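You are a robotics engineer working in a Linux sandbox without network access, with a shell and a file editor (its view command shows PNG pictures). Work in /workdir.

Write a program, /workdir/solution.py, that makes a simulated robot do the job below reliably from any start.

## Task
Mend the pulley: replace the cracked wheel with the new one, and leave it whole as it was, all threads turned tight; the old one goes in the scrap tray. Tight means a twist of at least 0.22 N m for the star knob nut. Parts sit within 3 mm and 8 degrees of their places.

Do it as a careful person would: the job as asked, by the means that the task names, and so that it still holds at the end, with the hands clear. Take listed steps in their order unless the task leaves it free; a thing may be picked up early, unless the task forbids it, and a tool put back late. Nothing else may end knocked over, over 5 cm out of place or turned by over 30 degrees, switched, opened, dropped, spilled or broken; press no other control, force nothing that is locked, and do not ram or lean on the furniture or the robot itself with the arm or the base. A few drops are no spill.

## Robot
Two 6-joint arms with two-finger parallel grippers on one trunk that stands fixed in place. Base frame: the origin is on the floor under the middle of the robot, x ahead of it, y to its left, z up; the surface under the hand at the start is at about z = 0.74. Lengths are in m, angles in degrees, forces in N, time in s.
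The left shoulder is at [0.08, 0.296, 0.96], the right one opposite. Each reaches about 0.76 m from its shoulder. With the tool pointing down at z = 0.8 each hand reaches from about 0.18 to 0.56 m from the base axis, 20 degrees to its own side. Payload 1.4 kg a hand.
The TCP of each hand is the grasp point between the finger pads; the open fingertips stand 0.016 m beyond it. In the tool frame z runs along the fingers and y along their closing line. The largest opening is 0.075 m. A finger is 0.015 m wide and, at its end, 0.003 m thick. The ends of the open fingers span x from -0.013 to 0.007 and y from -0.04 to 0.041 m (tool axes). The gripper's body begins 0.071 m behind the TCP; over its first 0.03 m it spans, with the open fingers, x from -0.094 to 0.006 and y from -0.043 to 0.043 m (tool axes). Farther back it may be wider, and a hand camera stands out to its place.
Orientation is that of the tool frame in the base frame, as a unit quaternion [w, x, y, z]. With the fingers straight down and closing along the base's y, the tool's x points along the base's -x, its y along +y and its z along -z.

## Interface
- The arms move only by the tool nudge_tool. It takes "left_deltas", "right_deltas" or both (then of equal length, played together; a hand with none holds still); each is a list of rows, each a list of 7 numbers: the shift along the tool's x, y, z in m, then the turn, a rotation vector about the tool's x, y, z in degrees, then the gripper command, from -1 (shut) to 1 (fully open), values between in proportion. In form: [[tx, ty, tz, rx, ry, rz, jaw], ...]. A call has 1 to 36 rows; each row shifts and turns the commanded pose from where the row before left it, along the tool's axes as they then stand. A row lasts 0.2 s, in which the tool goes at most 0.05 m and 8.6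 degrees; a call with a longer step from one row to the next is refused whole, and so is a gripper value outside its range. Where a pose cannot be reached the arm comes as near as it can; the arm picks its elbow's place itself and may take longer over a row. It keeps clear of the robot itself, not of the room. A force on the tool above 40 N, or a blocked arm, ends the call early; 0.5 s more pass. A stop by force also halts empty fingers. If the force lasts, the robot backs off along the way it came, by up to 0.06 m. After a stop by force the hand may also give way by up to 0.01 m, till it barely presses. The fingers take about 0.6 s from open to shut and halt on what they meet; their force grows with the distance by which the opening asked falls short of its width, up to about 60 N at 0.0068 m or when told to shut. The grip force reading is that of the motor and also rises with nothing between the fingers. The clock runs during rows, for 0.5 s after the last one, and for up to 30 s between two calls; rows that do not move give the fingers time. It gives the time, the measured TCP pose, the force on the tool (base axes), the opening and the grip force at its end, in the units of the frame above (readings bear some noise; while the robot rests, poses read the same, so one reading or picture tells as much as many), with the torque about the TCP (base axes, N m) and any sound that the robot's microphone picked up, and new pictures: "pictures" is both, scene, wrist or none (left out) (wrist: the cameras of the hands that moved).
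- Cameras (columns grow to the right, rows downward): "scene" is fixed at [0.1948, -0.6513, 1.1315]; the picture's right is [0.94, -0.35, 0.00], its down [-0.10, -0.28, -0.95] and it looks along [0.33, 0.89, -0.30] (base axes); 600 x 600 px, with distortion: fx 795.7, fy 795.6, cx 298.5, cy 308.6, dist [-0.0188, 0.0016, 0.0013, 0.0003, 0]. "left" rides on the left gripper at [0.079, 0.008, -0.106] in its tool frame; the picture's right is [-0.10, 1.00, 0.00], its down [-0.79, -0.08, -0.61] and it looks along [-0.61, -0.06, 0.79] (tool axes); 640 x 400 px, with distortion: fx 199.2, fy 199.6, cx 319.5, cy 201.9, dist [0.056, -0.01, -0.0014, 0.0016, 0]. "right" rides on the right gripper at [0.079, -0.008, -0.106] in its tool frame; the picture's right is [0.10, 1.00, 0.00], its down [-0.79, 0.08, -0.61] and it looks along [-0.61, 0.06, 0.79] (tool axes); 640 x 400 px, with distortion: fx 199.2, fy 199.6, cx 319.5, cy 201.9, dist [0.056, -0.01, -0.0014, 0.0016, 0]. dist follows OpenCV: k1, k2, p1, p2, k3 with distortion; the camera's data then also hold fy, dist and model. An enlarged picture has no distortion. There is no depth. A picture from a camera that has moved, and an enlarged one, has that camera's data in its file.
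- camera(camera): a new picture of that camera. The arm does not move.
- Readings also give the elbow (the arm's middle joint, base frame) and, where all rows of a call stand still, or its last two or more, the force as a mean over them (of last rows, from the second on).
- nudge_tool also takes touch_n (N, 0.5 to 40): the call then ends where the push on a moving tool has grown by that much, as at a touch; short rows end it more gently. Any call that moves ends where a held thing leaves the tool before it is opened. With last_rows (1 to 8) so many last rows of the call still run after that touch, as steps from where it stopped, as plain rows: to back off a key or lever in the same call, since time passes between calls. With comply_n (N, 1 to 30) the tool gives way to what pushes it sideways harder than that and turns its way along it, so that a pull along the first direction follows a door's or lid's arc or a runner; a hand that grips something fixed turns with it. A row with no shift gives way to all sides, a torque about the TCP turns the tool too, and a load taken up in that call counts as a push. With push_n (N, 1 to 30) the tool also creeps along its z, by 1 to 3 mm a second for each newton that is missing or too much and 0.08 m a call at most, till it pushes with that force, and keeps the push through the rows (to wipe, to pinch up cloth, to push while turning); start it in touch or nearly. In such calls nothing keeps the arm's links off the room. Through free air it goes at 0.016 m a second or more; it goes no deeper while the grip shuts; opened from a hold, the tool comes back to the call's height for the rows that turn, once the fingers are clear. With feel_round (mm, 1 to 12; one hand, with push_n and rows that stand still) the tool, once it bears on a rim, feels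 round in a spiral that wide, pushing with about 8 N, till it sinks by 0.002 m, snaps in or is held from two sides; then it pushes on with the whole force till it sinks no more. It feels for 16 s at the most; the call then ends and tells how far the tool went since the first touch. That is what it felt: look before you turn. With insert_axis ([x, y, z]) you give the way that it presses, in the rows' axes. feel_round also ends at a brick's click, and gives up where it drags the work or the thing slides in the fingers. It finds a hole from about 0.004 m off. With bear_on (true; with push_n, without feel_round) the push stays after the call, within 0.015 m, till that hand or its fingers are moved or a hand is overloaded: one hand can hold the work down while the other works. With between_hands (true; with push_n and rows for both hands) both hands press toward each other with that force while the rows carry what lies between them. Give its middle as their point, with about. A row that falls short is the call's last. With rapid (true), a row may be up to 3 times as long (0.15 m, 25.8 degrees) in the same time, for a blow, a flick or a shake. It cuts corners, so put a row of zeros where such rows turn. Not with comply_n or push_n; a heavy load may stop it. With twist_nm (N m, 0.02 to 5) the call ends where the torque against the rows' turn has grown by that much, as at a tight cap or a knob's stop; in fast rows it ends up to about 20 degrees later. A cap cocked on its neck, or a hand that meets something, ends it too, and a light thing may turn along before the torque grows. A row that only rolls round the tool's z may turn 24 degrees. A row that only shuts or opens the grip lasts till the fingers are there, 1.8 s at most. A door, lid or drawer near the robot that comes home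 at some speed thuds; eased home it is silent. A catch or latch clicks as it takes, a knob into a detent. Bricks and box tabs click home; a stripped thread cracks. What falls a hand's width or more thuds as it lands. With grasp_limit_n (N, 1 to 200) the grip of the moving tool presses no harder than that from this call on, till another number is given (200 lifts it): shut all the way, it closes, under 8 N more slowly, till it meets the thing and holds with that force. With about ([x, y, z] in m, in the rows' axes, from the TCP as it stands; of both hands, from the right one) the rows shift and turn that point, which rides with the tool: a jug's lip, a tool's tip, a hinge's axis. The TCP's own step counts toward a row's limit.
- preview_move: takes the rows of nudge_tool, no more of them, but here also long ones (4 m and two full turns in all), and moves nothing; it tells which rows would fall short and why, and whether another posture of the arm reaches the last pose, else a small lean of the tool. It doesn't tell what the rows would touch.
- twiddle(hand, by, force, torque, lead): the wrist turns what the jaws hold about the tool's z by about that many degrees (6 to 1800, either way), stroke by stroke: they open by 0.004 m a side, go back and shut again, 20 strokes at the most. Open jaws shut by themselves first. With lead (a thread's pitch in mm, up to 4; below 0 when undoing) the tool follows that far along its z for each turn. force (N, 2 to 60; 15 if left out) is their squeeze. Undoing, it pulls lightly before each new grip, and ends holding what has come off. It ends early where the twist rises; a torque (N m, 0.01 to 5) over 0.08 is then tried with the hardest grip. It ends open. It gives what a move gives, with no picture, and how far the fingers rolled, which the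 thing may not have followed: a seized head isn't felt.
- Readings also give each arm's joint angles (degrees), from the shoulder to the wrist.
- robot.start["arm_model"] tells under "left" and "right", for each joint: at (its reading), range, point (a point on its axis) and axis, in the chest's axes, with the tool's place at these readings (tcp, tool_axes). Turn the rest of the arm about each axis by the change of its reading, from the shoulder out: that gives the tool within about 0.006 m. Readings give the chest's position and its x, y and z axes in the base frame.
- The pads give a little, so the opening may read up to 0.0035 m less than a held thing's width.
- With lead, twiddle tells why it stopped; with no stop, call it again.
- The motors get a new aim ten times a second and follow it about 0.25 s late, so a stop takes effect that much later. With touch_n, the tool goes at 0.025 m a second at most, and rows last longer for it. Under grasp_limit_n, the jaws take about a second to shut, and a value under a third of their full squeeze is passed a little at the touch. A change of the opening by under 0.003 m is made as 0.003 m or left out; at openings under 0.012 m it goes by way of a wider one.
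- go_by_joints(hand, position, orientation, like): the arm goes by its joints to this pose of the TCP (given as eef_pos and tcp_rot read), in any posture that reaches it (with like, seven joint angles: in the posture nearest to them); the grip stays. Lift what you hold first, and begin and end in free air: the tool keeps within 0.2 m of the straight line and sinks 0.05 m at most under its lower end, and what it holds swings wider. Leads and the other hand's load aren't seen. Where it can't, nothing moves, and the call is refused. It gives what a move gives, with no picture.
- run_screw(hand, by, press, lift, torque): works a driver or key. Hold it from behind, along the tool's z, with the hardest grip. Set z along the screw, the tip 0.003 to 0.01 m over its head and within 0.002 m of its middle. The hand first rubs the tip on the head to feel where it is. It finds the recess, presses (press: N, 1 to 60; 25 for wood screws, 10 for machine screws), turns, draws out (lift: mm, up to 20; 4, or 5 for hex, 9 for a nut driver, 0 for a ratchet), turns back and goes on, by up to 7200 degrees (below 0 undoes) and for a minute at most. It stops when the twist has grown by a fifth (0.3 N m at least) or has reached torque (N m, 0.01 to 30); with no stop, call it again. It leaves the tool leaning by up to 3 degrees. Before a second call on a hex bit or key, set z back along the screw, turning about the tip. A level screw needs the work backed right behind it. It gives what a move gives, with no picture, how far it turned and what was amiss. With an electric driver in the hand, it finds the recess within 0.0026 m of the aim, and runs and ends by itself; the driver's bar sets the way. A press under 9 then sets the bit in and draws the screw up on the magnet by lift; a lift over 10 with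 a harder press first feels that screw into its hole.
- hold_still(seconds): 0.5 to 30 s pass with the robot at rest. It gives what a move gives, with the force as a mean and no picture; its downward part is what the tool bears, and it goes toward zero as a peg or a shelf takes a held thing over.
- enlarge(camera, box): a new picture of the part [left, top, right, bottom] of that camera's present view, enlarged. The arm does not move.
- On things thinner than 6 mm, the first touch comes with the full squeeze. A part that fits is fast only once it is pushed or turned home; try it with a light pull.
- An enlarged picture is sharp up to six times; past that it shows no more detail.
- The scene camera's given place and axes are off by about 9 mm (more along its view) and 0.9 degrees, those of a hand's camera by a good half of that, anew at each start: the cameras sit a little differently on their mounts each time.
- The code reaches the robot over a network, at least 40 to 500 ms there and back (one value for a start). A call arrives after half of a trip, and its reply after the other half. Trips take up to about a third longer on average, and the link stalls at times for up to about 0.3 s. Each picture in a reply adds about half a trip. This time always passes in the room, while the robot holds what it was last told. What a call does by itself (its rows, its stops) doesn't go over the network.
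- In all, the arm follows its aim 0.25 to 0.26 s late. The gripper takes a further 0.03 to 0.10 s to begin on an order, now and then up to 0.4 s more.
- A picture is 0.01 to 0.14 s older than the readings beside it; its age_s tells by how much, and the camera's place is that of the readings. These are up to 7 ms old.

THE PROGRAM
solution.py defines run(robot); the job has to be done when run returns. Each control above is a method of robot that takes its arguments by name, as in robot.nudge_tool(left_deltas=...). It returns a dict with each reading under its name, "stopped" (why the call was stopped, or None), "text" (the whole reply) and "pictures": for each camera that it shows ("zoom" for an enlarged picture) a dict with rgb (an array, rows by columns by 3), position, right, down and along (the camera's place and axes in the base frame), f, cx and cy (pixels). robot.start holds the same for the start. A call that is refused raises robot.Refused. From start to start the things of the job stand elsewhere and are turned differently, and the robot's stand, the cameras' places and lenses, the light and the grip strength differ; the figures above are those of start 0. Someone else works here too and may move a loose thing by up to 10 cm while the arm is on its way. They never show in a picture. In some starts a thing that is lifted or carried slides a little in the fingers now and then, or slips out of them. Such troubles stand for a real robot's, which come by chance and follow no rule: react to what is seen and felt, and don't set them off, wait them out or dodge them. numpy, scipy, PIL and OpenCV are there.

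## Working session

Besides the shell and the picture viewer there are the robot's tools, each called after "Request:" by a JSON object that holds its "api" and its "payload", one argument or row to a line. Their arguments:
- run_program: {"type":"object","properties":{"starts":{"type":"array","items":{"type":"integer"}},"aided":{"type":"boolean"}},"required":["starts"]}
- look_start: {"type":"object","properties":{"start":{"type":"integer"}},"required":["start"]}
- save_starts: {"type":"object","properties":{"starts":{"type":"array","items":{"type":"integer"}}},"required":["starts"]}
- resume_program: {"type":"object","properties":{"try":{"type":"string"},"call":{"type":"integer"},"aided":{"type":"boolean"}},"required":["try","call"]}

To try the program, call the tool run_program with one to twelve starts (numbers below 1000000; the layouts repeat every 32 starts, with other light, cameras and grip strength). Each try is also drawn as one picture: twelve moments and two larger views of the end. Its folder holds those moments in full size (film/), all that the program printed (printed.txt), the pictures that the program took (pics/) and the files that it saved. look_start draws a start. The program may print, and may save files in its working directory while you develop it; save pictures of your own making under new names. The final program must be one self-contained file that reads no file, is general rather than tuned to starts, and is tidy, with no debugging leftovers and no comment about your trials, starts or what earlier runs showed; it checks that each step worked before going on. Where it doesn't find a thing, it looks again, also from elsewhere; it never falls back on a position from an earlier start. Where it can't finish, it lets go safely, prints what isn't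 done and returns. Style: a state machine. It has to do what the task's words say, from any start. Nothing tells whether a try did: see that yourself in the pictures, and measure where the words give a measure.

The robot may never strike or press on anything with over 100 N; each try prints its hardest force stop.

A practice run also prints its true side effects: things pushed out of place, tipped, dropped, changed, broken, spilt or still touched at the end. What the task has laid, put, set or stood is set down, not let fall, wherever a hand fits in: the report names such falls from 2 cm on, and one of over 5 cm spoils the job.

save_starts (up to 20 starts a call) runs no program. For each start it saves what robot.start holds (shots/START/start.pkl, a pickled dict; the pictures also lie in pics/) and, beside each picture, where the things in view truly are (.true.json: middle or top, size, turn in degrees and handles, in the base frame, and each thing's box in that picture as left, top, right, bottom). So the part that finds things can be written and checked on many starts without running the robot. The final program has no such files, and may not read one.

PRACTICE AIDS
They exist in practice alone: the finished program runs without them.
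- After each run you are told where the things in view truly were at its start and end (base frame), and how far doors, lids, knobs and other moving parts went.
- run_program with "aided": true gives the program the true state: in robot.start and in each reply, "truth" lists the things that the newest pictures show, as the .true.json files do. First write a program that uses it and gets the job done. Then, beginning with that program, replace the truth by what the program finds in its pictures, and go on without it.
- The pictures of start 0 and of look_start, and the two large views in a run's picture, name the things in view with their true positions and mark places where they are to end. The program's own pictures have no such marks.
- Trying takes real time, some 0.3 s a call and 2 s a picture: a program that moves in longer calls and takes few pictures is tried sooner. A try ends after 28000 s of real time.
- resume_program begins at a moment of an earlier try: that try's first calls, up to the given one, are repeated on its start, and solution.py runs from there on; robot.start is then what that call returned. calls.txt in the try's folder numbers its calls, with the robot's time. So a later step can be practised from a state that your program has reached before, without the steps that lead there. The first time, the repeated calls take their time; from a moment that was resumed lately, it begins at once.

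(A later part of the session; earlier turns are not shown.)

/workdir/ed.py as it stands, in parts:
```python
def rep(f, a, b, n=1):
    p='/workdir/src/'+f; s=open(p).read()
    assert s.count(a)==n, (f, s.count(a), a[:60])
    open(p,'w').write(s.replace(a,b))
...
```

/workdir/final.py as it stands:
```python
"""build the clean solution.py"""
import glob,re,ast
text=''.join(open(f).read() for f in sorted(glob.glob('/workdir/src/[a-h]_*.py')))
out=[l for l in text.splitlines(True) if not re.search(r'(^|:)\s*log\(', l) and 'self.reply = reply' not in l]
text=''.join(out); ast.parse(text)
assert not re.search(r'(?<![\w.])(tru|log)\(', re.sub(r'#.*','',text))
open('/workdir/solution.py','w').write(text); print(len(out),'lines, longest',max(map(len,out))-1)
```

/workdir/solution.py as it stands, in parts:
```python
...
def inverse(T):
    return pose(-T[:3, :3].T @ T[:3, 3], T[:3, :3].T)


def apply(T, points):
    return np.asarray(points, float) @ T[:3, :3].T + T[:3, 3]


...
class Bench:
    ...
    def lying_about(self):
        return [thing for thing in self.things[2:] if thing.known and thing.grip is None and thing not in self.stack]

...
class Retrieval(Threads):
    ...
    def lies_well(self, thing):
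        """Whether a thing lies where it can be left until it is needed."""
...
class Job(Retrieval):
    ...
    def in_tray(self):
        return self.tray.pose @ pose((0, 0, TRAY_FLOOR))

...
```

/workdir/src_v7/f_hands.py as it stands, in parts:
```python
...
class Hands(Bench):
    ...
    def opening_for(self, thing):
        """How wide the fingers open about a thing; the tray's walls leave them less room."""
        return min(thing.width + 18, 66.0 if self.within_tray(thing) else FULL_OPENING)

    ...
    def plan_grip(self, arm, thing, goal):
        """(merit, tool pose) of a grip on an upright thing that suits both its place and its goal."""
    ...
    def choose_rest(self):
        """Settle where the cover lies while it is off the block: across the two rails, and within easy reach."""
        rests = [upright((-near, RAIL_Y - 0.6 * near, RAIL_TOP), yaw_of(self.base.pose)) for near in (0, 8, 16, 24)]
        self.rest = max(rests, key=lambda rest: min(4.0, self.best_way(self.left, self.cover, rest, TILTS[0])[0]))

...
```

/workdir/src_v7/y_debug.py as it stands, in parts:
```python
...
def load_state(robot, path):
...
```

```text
truly, at the end (base frame, m): small black wheel middle [0.505, 0.034, 0.768], turned -90.0 degrees; new wheel middle [0.48, -0.053, 0.759], turned 177.0 degrees; pulley block cover middle [0.505, 0.07, 0.793], turned -90.0 degrees; thick washer middle [0.505, 0.106, 0.798], turned -90.0 degrees; thick washer middle [0.505, 0.034, 0.798], turned -90.0 degrees; star knob nut middle [0.505, 0.106, 0.81], turned -90.0 degrees; star knob nut middle [0.505, 0.034, 0.81], turned -90.0 degrees; cracked wheel middle [0.505, 0.106, 0.768], turned -90.0 degrees; scrap top [0.515, -0.22, 0.753], turned -90.0 degrees; pulley block base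 middle [0.505, 0.07, 0.778], turned -90.0 degrees; pulley project board middle [0.55, 0.07, 0.749], turned -90.0 degrees; scrap tray middle [0.515, -0.22, 0.761], turned -90.0 degrees; pulley block leaflet middle [0.835, 0.093, 0.873], turned -92.0 degrees
Traceback (most recent call last):
  File "solution.py", line 2235, in run
    Job(robot).run()
    ~~~~~~~~~~~~~~^^
  File "solution.py", line 2060, in run
    state = getattr(self, state.name.lower())()
  File "solution.py", line 2076, in survey
    self.choose_rest()
    ~~~~~~~~~~~~~~~~^^
  File "solution.py", line 1332, in choose_rest
    self.rest = max(rests, key=lambda rest: min(4.0, self.best_way(self.left, self.cover, rest, TILTS[0])[0]))
                ~~~^^^^^^^^^^^^^^^^^^^^^^^^^^^^^^^^^^^^^^^^^^^^^^^^^^^^^^^^^^^^^^^^^^^^^^^^^^^^^^^^^^^^^^^^^^^
  File "solution.py", line 1332, in <lambda>
    self.rest = max(rests, key=lambda rest: min(4.0, self.best_way(self.left, self.cover, rest, TILTS[0])[0]))
                                                     ~~~~~~~~~~~~~^^^^^^^^^^^^^^^^^^^^^^^^^^^^^^^^^^^^^^^
  File "solution.py", line 1317, in best_way
    best = max(best, (self.merit(arm, thing, tool, lift) - abs(turned) / 100, swing + turned))
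                      ~~~~~~~~~~^^^^^^^^^^^^^^^^^^^^^^^^
  File "solution.py", line 1303, in merit
    room = self.clearance(apply(tool, hand_points(self.opening_for(thing))), self.obstacles(skip=[thing]))
                                                  ~~~~~~~~~~~~~~~~^^^^^^^
  File "solution.py", line 1294, in opening_for
    return min(thing.width + 18, 66.0 if self.within_tray(thing) else FULL_OPENING)
                                         ~~~~~~~~~~~~~~~~^^^^^^^
  File "solution.py", line 1290, in within_tray
    return np.abs(apply(inverse(self.tray.pose), thing.place)[:2]).max() < 50
                        ~~~~~~~^^^^^^^^^^^^^^^^
  File "solution.py", line 51, in inverse
    return pose(-T[:3, :3].T @ T[:3, 3], T[:3, :3].T)
                 ~^^^^^^^^
TypeError: 'NoneType' object is not subscriptable

start 107: the program crashed; ended at 21 s after 10 calls; force stops 0; side effects: none; picture: runs/034_start107/film.png
truly, at the start (base frame, m): small black wheel middle [0.555, 0.184, 0.768], turned -90.0 degrees; new wheel middle [0.535, 0.055, 0.759], turned -90.0 degrees; pulley block cover middle [0.555, 0.22, 0.793], turned -90.0 degrees; thick washer middle [0.555, 0.256, 0.798], turned -90.0 degrees; thick washer middle [0.555, 0.184, 0.798], turned -90.0 degrees; star knob nut middle [0.555, 0.256, 0.81], turned -90.0 degrees; star knob nut middle [0.555, 0.184, 0.81], turned -90.0 degrees; cracked wheel middle [0.555, 0.256, 0.768], turned -90.0 degrees; scrap top [0.565, -0.07, 0.753], turned -90.0 degrees; pulley block base middle [0.555, 0.22, 0.778], turned -90.0 degrees; scrap tray middle [0.565, -0.07, 0.761], turned -90.0 degrees; pulley project board middle [0.6, 0.22, 0.749], turned -90.0 degrees
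truly, at the end (base frame, m): small black wheel middle [0.555, 0.184, 0.768], turned -90.0 degrees; new wheel middle [0.535, 0.055, 0.759], turned -90.0 degrees; pulley block cover middle [0.555, 0.22, 0.793], turned -90.0 degrees; thick washer middle [0.555, 0.256, 0.798], turned -90.0 degrees; thick washer middle [0.555, 0.184, 0.798], turned -90.0 degrees; star knob nut middle [0.555, 0.256, 0.81], turned -90.0 degrees; star knob nut middle [0.555, 0.184, 0.81], turned -90.0 degrees; cracked wheel middle [0.555, 0.256, 0.768], turned -90.0 degrees; scrap top [0.565, -0.07, 0.753], turned -90.0 degrees; pulley block base middle [0.555, 0.22, 0.778], turned -90.0 degrees; pulley project board middle [0.6, 0.22, 0.749], turned -90.0 degrees; scrap tray middle [0.565, -0.07, 0.761], turned -90.0 degrees; pulley block leaflet middle [0.886, 0.233, 0.873], turned -89.0 degrees
Traceback (most recent call last):
  File "solution.py", line 2235, in run
    Job(robot).run()
    ~~~~~~~~~~~~~~^^
  File "solution.py", line 2060, in run
    state = getattr(self, state.name.lower())()
  File "solution.py", line 2076, in survey
    self.choose_rest()
    ~~~~~~~~~~~~~~~~^^
  File "solution.py", line 1332, in choose_rest
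    self.rest = max(rests, key=lambda rest: min(4.0, self.best_way(self.left, self.cover, rest, TILTS[0])[0]))
                ~~~^^^^^^^^^^^^^^^^^^^^^^^^^^^^^^^^^^^^^^^^^^^^^^^^^^^^^^^^^^^^^^^^^^^^^^^^^^^^^^^^^^^^^^^^^^^
  File "solution.py", line 1332, in <lambda>
    self.rest = max(rests, key=lambda rest: min(4.0, self.best_way(self.left, self.cover, rest, TILTS[0])[0]))
                                                     ~~~~~~~~~~~~~^^^^^^^^^^^^^^^^^^^^^^^^^^^^^^^^^^^^^^^
  File "solution.py", line 1317, in best_way
    best = max(best, (self.merit(arm, thing, tool, lift) - abs(turned) / 100, swing + turned))
                      ~~~~~~~~~~^^^^^^^^^^^^^^^^^^^^^^^^
  File "solution.py", line 1303, in merit
    room = self.clearance(apply(tool, hand_points(self.opening_for(thing))), self.obstacles(skip=[thing]))
                                                  ~~~~~~~~~~~~~~~~^^^^^^^
  File "solution.py", line 1294, in opening_for
    return min(thing.width + 18, 66.0 if self.within_tray(thing) else FULL_OPENING)
                                         ~~~~~~~~~~~~~~~~^^^^^^^
  File "solution.py", line 1290, in within_tray
    return np.abs(apply(inverse(self.tray.pose), thing.place)[:2]).max() < 50
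                        ~~~~~~~^^^^^^^^^^^^^^^^
  File "solution.py", line 51, in inverse
    return pose(-T[:3, :3].T @ T[:3, 3], T[:3, :3].T)
                 ~^^^^^^^^
TypeError: 'NoneType' object is not subscriptable

start 108: the program crashed; ended at 18 s after 10 calls; force stops 0; side effects: none; picture: runs/034_start108/film.png
truly, at the start (base frame, m): small black wheel middle [0.505, 0.134, 0.768], turned -90.0 degrees; new wheel middle [0.485, 0.005, 0.759], turned -90.0 degrees; pulley block cover middle [0.505, 0.17, 0.793], turned -90.0 degrees; thick washer middle [0.505, 0.206, 0.798], turned -90.0 degrees; thick washer middle [0.505, 0.134, 0.798], turned -90.0 degrees; star knob nut middle [0.505, 0.206, 0.81], turned -90.0 degrees; star knob nut middle [0.505, 0.134, 0.81], turned -90.0 degrees; cracked wheel middle [0.505, 0.206, 0.768], turned -90.0 degrees; scrap top [0.515, -0.12, 0.753], turned -90.0 degrees; pulley block base middle [0.505, 0.17, 0.778], turned -90.0 degrees; pulley project board middle [0.55, 0.17, 0.749], turned -90.0 degrees; scrap tray middle [0.515, -0.12, 0.761], turned -90.0 degrees
truly, at the end (base frame, m): small black wheel middle [0.505, 0.134, 0.768], turned -90.0 degrees; new wheel middle [0.485, 0.005, 0.759], turned -90.0 degrees; pulley block cover middle [0.505, 0.17, 0.793], turned -90.0 degrees; thick washer middle [0.505, 0.206, 0.798], turned -90.0 degrees; thick washer middle [0.505, 0.134, 0.798], turned -90.0 degrees; star knob nut middle [0.505, 0.206, 0.81], turned -90.0 degrees; star knob nut middle [0.505, 0.134, 0.81], turned -90.0 degrees; cracked wheel middle [0.505, 0.206, 0.768], turned -90.0 degrees; scrap top [0.515, -0.12, 0.753], turned -90.0 degrees; pulley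 block base middle [0.505, 0.17, 0.778], turned -90.0 degrees; pulley project board middle [0.55, 0.17, 0.749], turned -90.0 degrees; scrap tray middle [0.515, -0.12, 0.761], turned -90.0 degrees; pulley block leaflet middle [0.838, 0.17, 0.873], turned -92.0 degrees
Traceback (most recent call last):
  File "solution.py", line 2235, in run
    Job(robot).run()
    ~~~~~~~~~~~~~~^^
  File "solution.py", line 2060, in run
    state = getattr(self, state.name.lower())()
  File "solution.py", line 2076, in survey
    self.choose_rest()
    ~~~~~~~~~~~~~~~~^^
  File "solution.py", line 1332, in choose_rest
    self.rest = max(rests, key=lambda rest: min(4.0, self.best_way(self.left, self.cover, rest, TILTS[0])[0]))
                ~~~^^^^^^^^^^^^^^^^^^^^^^^^^^^^^^^^^^^^^^^^^^^^^^^^^^^^^^^^^^^^^^^^^^^^^^^^^^^^^^^^^^^^^^^^^^^
  File "solution.py", line 1332, in <lambda>
    self.rest = max(rests, key=lambda rest: min(4.0, self.best_way(self.left, self.cover, rest, TILTS[0])[0]))
                                                     ~~~~~~~~~~~~~^^^^^^^^^^^^^^^^^^^^^^^^^^^^^^^^^^^^^^^
  File "solution.py", line 1317, in best_way
    best = max(best, (self.merit(arm, thing, tool, lift) - abs(turned) / 100, swing + turned))
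                      ~~~~~~~~~~^^^^^^^^^^^^^^^^^^^^^^^^
  File "solution.py", line 1303, in merit
    room = self.clearance(apply(tool, hand_points(self.opening_for(thing))), self.obstacles(skip=[thing]))
                                                  ~~~~~~~~~~~~~~~~^^^^^^^
  File "solution.py", line 1294, in opening_for
    return min(thing.width + 18, 66.0 if self.within_tray(thing) else FULL_OPENING)
                                         ~~~~~~~~~~~~~~~~^^^^^^^
  File "solution.py", line 1290, in within_tray
    return np.abs(apply(inverse(self.tray.pose), thing.place)[:2]).max() < 50
                        ~~~~~~~^^^^^^^^^^^^^^^^
  File "solution.py", line 51, in inverse
    return pose(-T[:3, :3].T @ T[:3, 3], T[:3, :3].T)
                 ~^^^^^^^^
TypeError: 'NoneType' object is not subscriptable

start 109: the program crashed; ended at 20 s after 10 calls; force stops 0; side effects: none; picture: runs/034_start109/film.png
truly, at the start (base frame, m): small black wheel middle [0.505, 0.084, 0.768], turned -90.0 degrees; new wheel middle [0.494, -0.061, 0.759], turned 61.0 degrees; pulley block cover middle [0.505, 0.12, 0.793], turned -90.0 degrees; thick washer middle [0.505, 0.156, 0.798], turned -90.0 degrees; thick washer middle [0.505, 0.084, 0.798], turned -90.0 degrees; star knob nut middle [0.505, 0.156, 0.81], turned -90.0 degrees; star knob nut middle [0.505, 0.084, 0.81], turned -90.0 degrees; cracked wheel middle [0.505, 0.156, 0.768], turned -90.0 degrees; scrap top [0.515, -0.17, 0.753], turned -90.0 degrees; pulley block base middle [0.505, 0.12, 0.778], turned -90.0 degrees; scrap tray middle [0.515, -0.17, 0.761], turned -90.0 degrees; pulley project board middle [0.55, 0.12, 0.749], turned -90.0 degrees
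truly, at the end (base frame, m): small black wheel middle [0.505, 0.084, 0.768], turned -90.0 degrees; new wheel middle [0.494, -0.061, 0.759], turned 61.0 degrees; pulley block cover middle [0.505, 0.12, 0.793], turned -90.0 degrees; thick washer middle [0.505, 0.156, 0.798], turned -90.0 degrees; thick washer middle [0.505, 0.084, 0.798], turned -90.0 degrees; star knob nut middle [0.505, 0.156, 0.81], turned -90.0 degrees; star knob nut middle [0.505, 0.084, 0.81], turned -90.0 degrees; cracked wheel middle [0.505, 0.156, 0.768], turned -90.0 degrees; scrap top [0.515, -0.17, 0.753], turned -90.0 degrees; pulley block base middle [0.505, 0.12, 0.778], turned -90.0 degrees; pulley project board middle [0.55, 0.12, 0.749], turned -90.0 degrees; scrap tray middle [0.515, -0.17, 0.761], turned -90.0 degrees; pulley block leaflet middle [0.828, 0.111, 0.873], turned -89.0 degrees
Traceback (most recent call last):
  File "solution.py", line 2235, in run
    Job(robot).run()
    ~~~~~~~~~~~~~~^^
  File "solution.py", line 2060, in run
    state = getattr(self, state.name.lower())()
  File "solution.py", line 2076, in survey
    self.choose_rest()
    ~~~~~~~~~~~~~~~~^^
  File "solution.py", line 1332, in choose_rest
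    self.rest = max(rests, key=lambda rest: min(4.0, self.best_way(self.left, self.cover, rest, TILTS[0])[0]))
                ~~~^^^^^^^^^^^^^^^^^^^^^^^^^^^^^^^^^^^^^^^^^^^^^^^^^^^^^^^^^^^^^^^^^^^^^^^^^^^^^^^^^^^^^^^^^^^
  File "solution.py", line 1332, in <lambda>
    self.rest = max(rests, key=lambda rest: min(4.0, self.best_way(self.left, self.cover, rest, TILTS[0])[0]))
                                                     ~~~~~~~~~~~~~^^^^^^^^^^^^^^^^^^^^^^^^^^^^^^^^^^^^^^^
  File "solution.py", line 1317, in best_way
    best = max(best, (self.merit(arm, thing, tool, lift) - abs(turned) / 100, swing + turned))
                      ~~~~~~~~~~^^^^^^^^^^^^^^^^^^^^^^^^
  File "solution.py", line 1303, in merit
    room = self.clearance(apply(tool, hand_points(self.opening_for(thing))), self.obstacles(skip=[thing]))
                                                  ~~~~~~~~~~~~~~~~^^^^^^^
  File "solution.py", line 1294, in opening_for
    return min(thing.width + 18, 66.0 if self.within_tray(thing) else FULL_OPENING)
                                         ~~~~~~~~~~~~~~~~^^^^^^^
  File "solution.py", line 1290, in within_tray
    return np.abs(apply(inverse(self.tray.pose), thing.place)[:2]).max() < 50
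                        ~~~~~~~^^^^^^^^^^^^^^^^
  File "solution.py", line 51, in inverse
    return pose(-T[:3, :3].T @ T[:3, 3], T[:3, :3].T)
                 ~^^^^^^^^
TypeError: 'NoneType' object is not subscriptable

start 110: the program crashed; ended at 21 s after 10 calls; force stops 0; side effects: none; picture: runs/034_start110/film.png
truly, at the start (base frame, m): small black wheel middle [0.505, 0.084, 0.768], turned -90.0 degrees; new wheel middle [0.471, -0.006, 0.759], turned -57.0 degrees; pulley block cover middle [0.505, 0.12, 0.793], turned -90.0 degrees; thick washer middle [0.505, 0.156, 0.798], turned -90.0 degrees; thick washer middle [0.505, 0.084, 0.798], turned -90.0 degrees; star knob nut middle [0.505, 0.156, 0.81], turned -90.0 degrees; star knob nut middle [0.505, 0.084, 0.81], turned -90.0 degrees; cracked wheel middle [0.505, 0.156, 0.768], turned -90.0 degrees; scrap top [0.515, -0.17, 0.753], turned -90.0 degrees; pulley block base middle [0.505, 0.12, 0.778], turned -90.0 degrees; pulley project board middle [0.55, 0.12, 0.749], turned -90.0 degrees; scrap tray middle [0.515, -0.17, 0.761], turned -90.0 degrees
truly, at the end (base frame, m): small black wheel middle [0.505, 0.084, 0.768], turned -90.0 degrees; new wheel middle [0.471, -0.006, 0.759], turned -57.0 degrees; pulley block cover middle [0.505, 0.12, 0.793], turned -90.0 degrees; thick washer middle [0.505, 0.156, 0.798], turned -90.0 degrees; thick washer middle [0.505, 0.084, 0.798], turned -90.0 degrees; star knob nut middle [0.505, 0.156, 0.81], turned -90.0 degrees; star knob nut middle [0.505, 0.084, 0.81], turned -90.0 degrees; cracked wheel middle [0.505, 0.156, 0.768], turned -90.0 degrees; scrap top [0.515, -0.17, 0.753], turned -90.0 degrees; pulley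 block base middle [0.505, 0.12, 0.778], turned -90.0 degrees; pulley project board middle [0.55, 0.12, 0.749], turned -90.0 degrees; scrap tray middle [0.515, -0.17, 0.761], turned -90.0 degrees; pulley block leaflet middle [0.838, 0.072, 0.873], turned -90.0 degrees
Traceback (most recent call last):
  File "solution.py", line 2235, in run
    Job(robot).run()
    ~~~~~~~~~~~~~~^^
  File "solution.py", line 2060, in run
    state = getattr(self, state.name.lower())()
  File "solution.py", line 2076, in survey
    self.choose_rest()
    ~~~~~~~~~~~~~~~~^^
  File "solution.py", line 1332, in choose_rest
    self.rest = max(rests, key=lambda rest: min(4.0, self.best_way(self.left, self.cover, rest, TILTS[0])[0]))
                ~~~^^^^^^^^^^^^^^^^^^^^^^^^^^^^^^^^^^^^^^^^^^^^^^^^^^^^^^^^^^^^^^^^^^^^^^^^^^^^^^^^^^^^^^^^^^^
  File "solution.py", line 1332, in <lambda>
    self.rest = max(rests, key=lambda rest: min(4.0, self.best_way(self.left, self.cover, rest, TILTS[0])[0]))
                                                     ~~~~~~~~~~~~~^^^^^^^^^^^^^^^^^^^^^^^^^^^^^^^^^^^^^^^
  File "solution.py", line 1317, in best_way
    best = max(best, (self.merit(arm, thing, tool, lift) - abs(turned) / 100, swing + turned))
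                      ~~~~~~~~~~^^^^^^^^^^^^^^^^^^^^^^^^
  File "solution.py", line 1303, in merit
    room = self.clearance(apply(tool, hand_points(self.opening_for(thing))), self.obstacles(skip=[thing]))
                                                  ~~~~~~~~~~~~~~~~^^^^^^^
  File "solution.py", line 1294, in opening_for
    return min(thing.width + 18, 66.0 if self.within_tray(thing) else FULL_OPENING)
                                         ~~~~~~~~~~~~~~~~^^^^^^^
  File "solution.py", line 1290, in within_tray
    return np.abs(apply(inverse(self.tray.pose), thing.place)[:2]).max() < 50
                        ~~~~~~~^^^^^^^^^^^^^^^^
  File "solution.py", line 51, in inverse
    return pose(-T[:3, :3].T @ T[:3, 3], T[:3, :3].T)
                 ~^^^^^^^^
TypeError: 'NoneType' object is not subscriptable

start 111: the program crashed; ended at 20 s after 10 calls; force stops 0; side effects: none; picture: runs/034_start111/film.png
truly, at the start (base frame, m): small black wheel middle [0.505, 0.084, 0.768], turned -90.0 degrees; new wheel middle [0.485, -0.045, 0.759], turned -90.0 degrees; pulley block cover middle [0.505, 0.12, 0.793], turned -90.0 degrees; thick washer middle [0.505, 0.156, 0.798], turned -90.0 degrees; thick washer middle [0.505, 0.084, 0.798], turned -90.0 degrees; star knob nut middle [0.505, 0.156, 0.81], turned -90.0 degrees; star knob nut middle [0.505, 0.084, 0.81], turned -90.0 degrees; cracked wheel middle [0.505, 0.156, 0.768], turned -90.0 degrees; scrap top [0.515, -0.17, 0.753], turned -90.0 degrees; pulley block base middle [0.505, 0.12, 0.778], turned -90.0 degrees; scrap tray middle [0.515, -0.17, 0.761], turned -90.0 degrees; pulley project board middle [0.55, 0.12, 0.749], turned -90.0 degrees
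truly, at the end (base frame, m): small black wheel middle [0.505, 0.084, 0.768], turned -90.0 degrees; new wheel middle [0.485, -0.045, 0.759], turned -90.0 degrees; pulley block cover middle [0.505, 0.12, 0.793], turned -90.0 degrees; thick washer middle [0.505, 0.156, 0.798], turned -90.0 degrees; thick washer middle [0.505, 0.084, 0.798], turned -90.0 degrees; star knob nut middle [0.505, 0.156, 0.81], turned -90.0 degrees; star knob nut middle [0.505, 0.084, 0.81], turned -90.0 degrees; cracked wheel middle [0.505, 0.156, 0.768], turned -90.0 degrees; scrap top [0.515, -0.17, 0.753], turned -90.0 degrees; pulley block base middle [0.505, 0.12, 0.778], turned -90.0 degrees; pulley project board middle [0.55, 0.12, 0.749], turned -90.0 degrees; scrap tray middle [0.515, -0.17, 0.761], turned -90.0 degrees; pulley block leaflet middle [0.831, 0.155, 0.873], turned -88.0 degrees
Traceback (most recent call last):
  File "solution.py", line 2235, in run
    Job(robot).run()
    ~~~~~~~~~~~~~~^^
  File "solution.py", line 2060, in run
    state = getattr(self, state.name.lower())()
  File "solution.py", line 2076, in survey
    self.choose_rest()
    ~~~~~~~~~~~~~~~~^^
  File "solution.py", line 1332, in choose_rest
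    self.rest = max(rests, key=lambda rest: min(4.0, self.best_way(self.left, self.cover, rest, TILTS[0])[0]))
                ~~~^^^^^^^^^^^^^^^^^^^^^^^^^^^^^^^^^^^^^^^^^^^^^^^^^^^^^^^^^^^^^^^^^^^^^^^^^^^^^^^^^^^^^^^^^^^
  File "solution.py", line 1332, in <lambda>
    self.rest = max(rests, key=lambda rest: min(4.0, self.best_way(self.left, self.cover, rest, TILTS[0])[0]))
                                                     ~~~~~~~~~~~~~^^^^^^^^^^^^^^^^^^^^^^^^^^^^^^^^^^^^^^^
  File "solution.py", line 1317, in best_way
    best = max(best, (self.merit(arm, thing, tool, lift) - abs(turned) / 100, swing + turned))
                      ~~~~~~~~~~^^^^^^^^^^^^^^^^^^^^^^^^
  File "solution.py", line 1303, in merit
    room = self.clearance(apply(tool, hand_points(self.opening_for(thing))), self.obstacles(skip=[thing]))
                                                  ~~~~~~~~~~~~~~~~^^^^^^^
  File "solution.py", line 1294, in opening_for
    return min(thing.width + 18, 66.0 if self.within_tray(thing) else FULL_OPENING)
                                         ~~~~~~~~~~~~~~~~^^^^^^^
  File "solution.py", line 1290, in within_tray
    return np.abs(apply(inverse(self.tray.pose), thing.place)[:2]).max() < 50
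                        ~~~~~~~^^^^^^^^^^^^^^^^
  File "solution.py", line 51, in inverse
    return pose(-T[:3, :3].T @ T[:3, 3], T[:3, :3].T)
                 ~^^^^^^^^
TypeError: 'NoneType' object is not subscriptable
```

```bash
cd /workdir; cat > /tmp/e.py <<'EOF'
from ed import *
rep('f_hands.py','''        return np.abs(apply(inverse(self.tray.pose), thing.place)[:2]).max() < 50
''','''        return self.tray.known and np.abs(apply(inverse(self.tray.pose), thing.place)[:2]).max() < 50
''')
EOF
PYTHONPATH=. python3 /tmp/e.py; python3 final.py; cp solution.py final_v1.py; rm -rf src_v7; cp -r src src_v7
cat > /tmp/a.py <<'EOF'
exec(open('/workdir/off.py').read())
b=load_state(None,sorted(glob.glob('/workdir/runs/033_start28/st*SCRAP.pkl'))[0])
print(b.plan_grip(b.right,b.old_wheel,b.in_tray())[0], b.opening_for(b.old_wheel), [b.lies_well(t) for t in b.lying_about()])
b.tray.pose=None; b.choose_rest(); print(b.rest[:3,3])
b=load_state(None,sorted(glob.glob('/workdir/runs/033_start28/st*REBUILD.pkl'))[0])
print(b.opening_for(b.old_wheel), [b.lies_well(t) for t in b.lying_about()])
EOF
python3 /tmp/a.py
```

```text
2235 lines, longest 120
-0.7 75.0 [np.False_, np.True_, True, np.True_, np.True_, np.True_, np.True_, np.True_]
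[  0. 220.  10.]
66.0 [np.True_, np.False_, np.True_, True, np.True_, np.True_, np.True_, np.True_, np.True_]
```

Request:
{"api": "run_program", "payload": {
  "starts": [112]
}}

```text
start 112: the program ran to its end; ended at 1763 s after 850 calls; force stops 0; side effects: none; picture: runs/035_start112/film.png
truly, at the start (base frame, m): small black wheel middle [0.555, 0.184, 0.768], turned -90.0 degrees; new wheel middle [0.535, 0.055, 0.759], turned -90.0 degrees; pulley block cover middle [0.555, 0.22, 0.793], turned -90.0 degrees; thick washer middle [0.555, 0.256, 0.798], turned -90.0 degrees; thick washer middle [0.555, 0.184, 0.798], turned -90.0 degrees; star knob nut middle [0.555, 0.256, 0.81], turned -90.0 degrees; star knob nut middle [0.555, 0.184, 0.81], turned -90.0 degrees; cracked wheel middle [0.555, 0.256, 0.768], turned -90.0 degrees; scrap top [0.565, -0.07, 0.753], turned -90.0 degrees; pulley block base middle [0.555, 0.22, 0.778], turned -90.0 degrees; scrap tray middle [0.565, -0.07, 0.761], turned -90.0 degrees; pulley project board middle [0.6, 0.22, 0.749], turned -90.0 degrees
truly, at the end (base frame, m): small black wheel middle [0.554, 0.183, 0.768], turned -91.0 degrees; new wheel middle [0.556, 0.255, 0.768], turned -98.0 degrees; pulley block cover middle [0.555, 0.219, 0.793], turned -91.0 degrees; thick washer middle [0.556, 0.255, 0.798], turned -95.0 degrees; thick washer middle [0.554, 0.184, 0.798], turned -87.0 degrees; star knob nut middle [0.555, 0.256, 0.81], turned -3.0 degrees; star knob nut middle [0.555, 0.184, 0.81], turned -7.0 degrees; cracked wheel middle [0.565, -0.069, 0.763], turned -107.0 degrees; scrap top [0.565, -0.069, 0.753], turned -90.0 degrees; pulley block base middle [0.555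, 0.22, 0.778], turned -91.0 degrees; scrap tray middle [0.565, -0.069, 0.761], turned -90.0 degrees; pulley project board middle [0.6, 0.22, 0.749], turned -90.0 degrees
The pulley is mended, its knobs are tight and the cracked wheel lies in the scrap tray.
```

View /workdir/runs/035_start112/film.png

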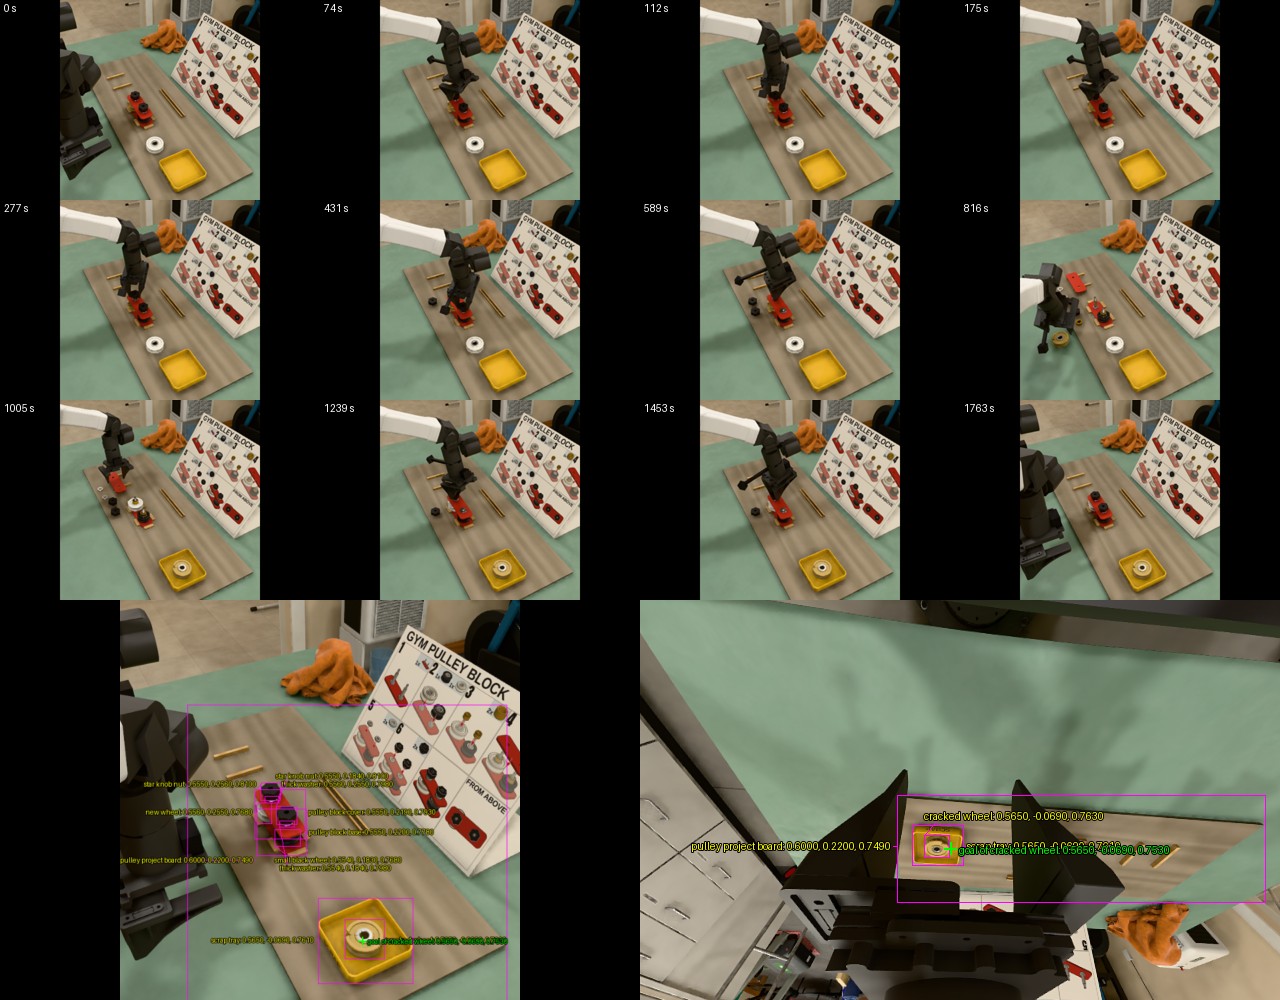

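```bash
cd /workdir; ls runs/035_start112 runs/035_start112/film; ls runs/035_start112/pics | tail -14 | tr '\n' ' '; tail -5 runs/035_start112/calls.txt | cut -c1-250
```

```text
runs/035_start112:
calls.txt
film
film.png
pics
printed.txt
solution.py

runs/035_start112/film:
00_0s.png
01_74s.png
02_112s.png
03_175s.png
04_277s.png
05_431s.png
06_589s.png
07_816s.png
08_1005s.png
09_1239s.png
10_1453s.png
11_1763s.png
872_left.json 872_left.png 877_left.json 877_left.png 903_left.json 903_left.png 904_zoom.json 904_zoom.png 905_zoom.json 905_zoom.png 909_right.json 909_right.png 910_zoom.json 910_zoom.png 846 1751.0 s enlarge
847 1754.2 s nudge_tool
848 1757.9 s nudge_tool
849 1759.7 s nudge_tool
850 1763.0 s nudge_tool
```

```bash
cd /workdir && cmp solution.py final_v1.py && echo same && wc -l solution.py && ls
```

```text
same
2235 solution.py
__pycache__
build.sh
cams.pkl
cmp.py
ed.py
ex.py
exp.py
exp_full.py
exp_give.py
exp_gym.py
exp_mix.py
exp_prev.py
fg.pkl
final.py
final_v1.py
g.pkl
kin.py
lg.sh
lg2.sh
lib0.py
mont.py
off.py
old
pics
plot.py
rect.py
runs
shots
solution.py
src
src_v1
src_v2
src_v3
src_v4
src_v5
src_v6
src_v7
start0
summ.py
t28.py
t29.py
t30.py
t31.py
t32.py
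t33.py
t34.py
t35.py
t36.py
t37.py
t38.py
t39.py
t40.py
t41.py
tr.sh
```

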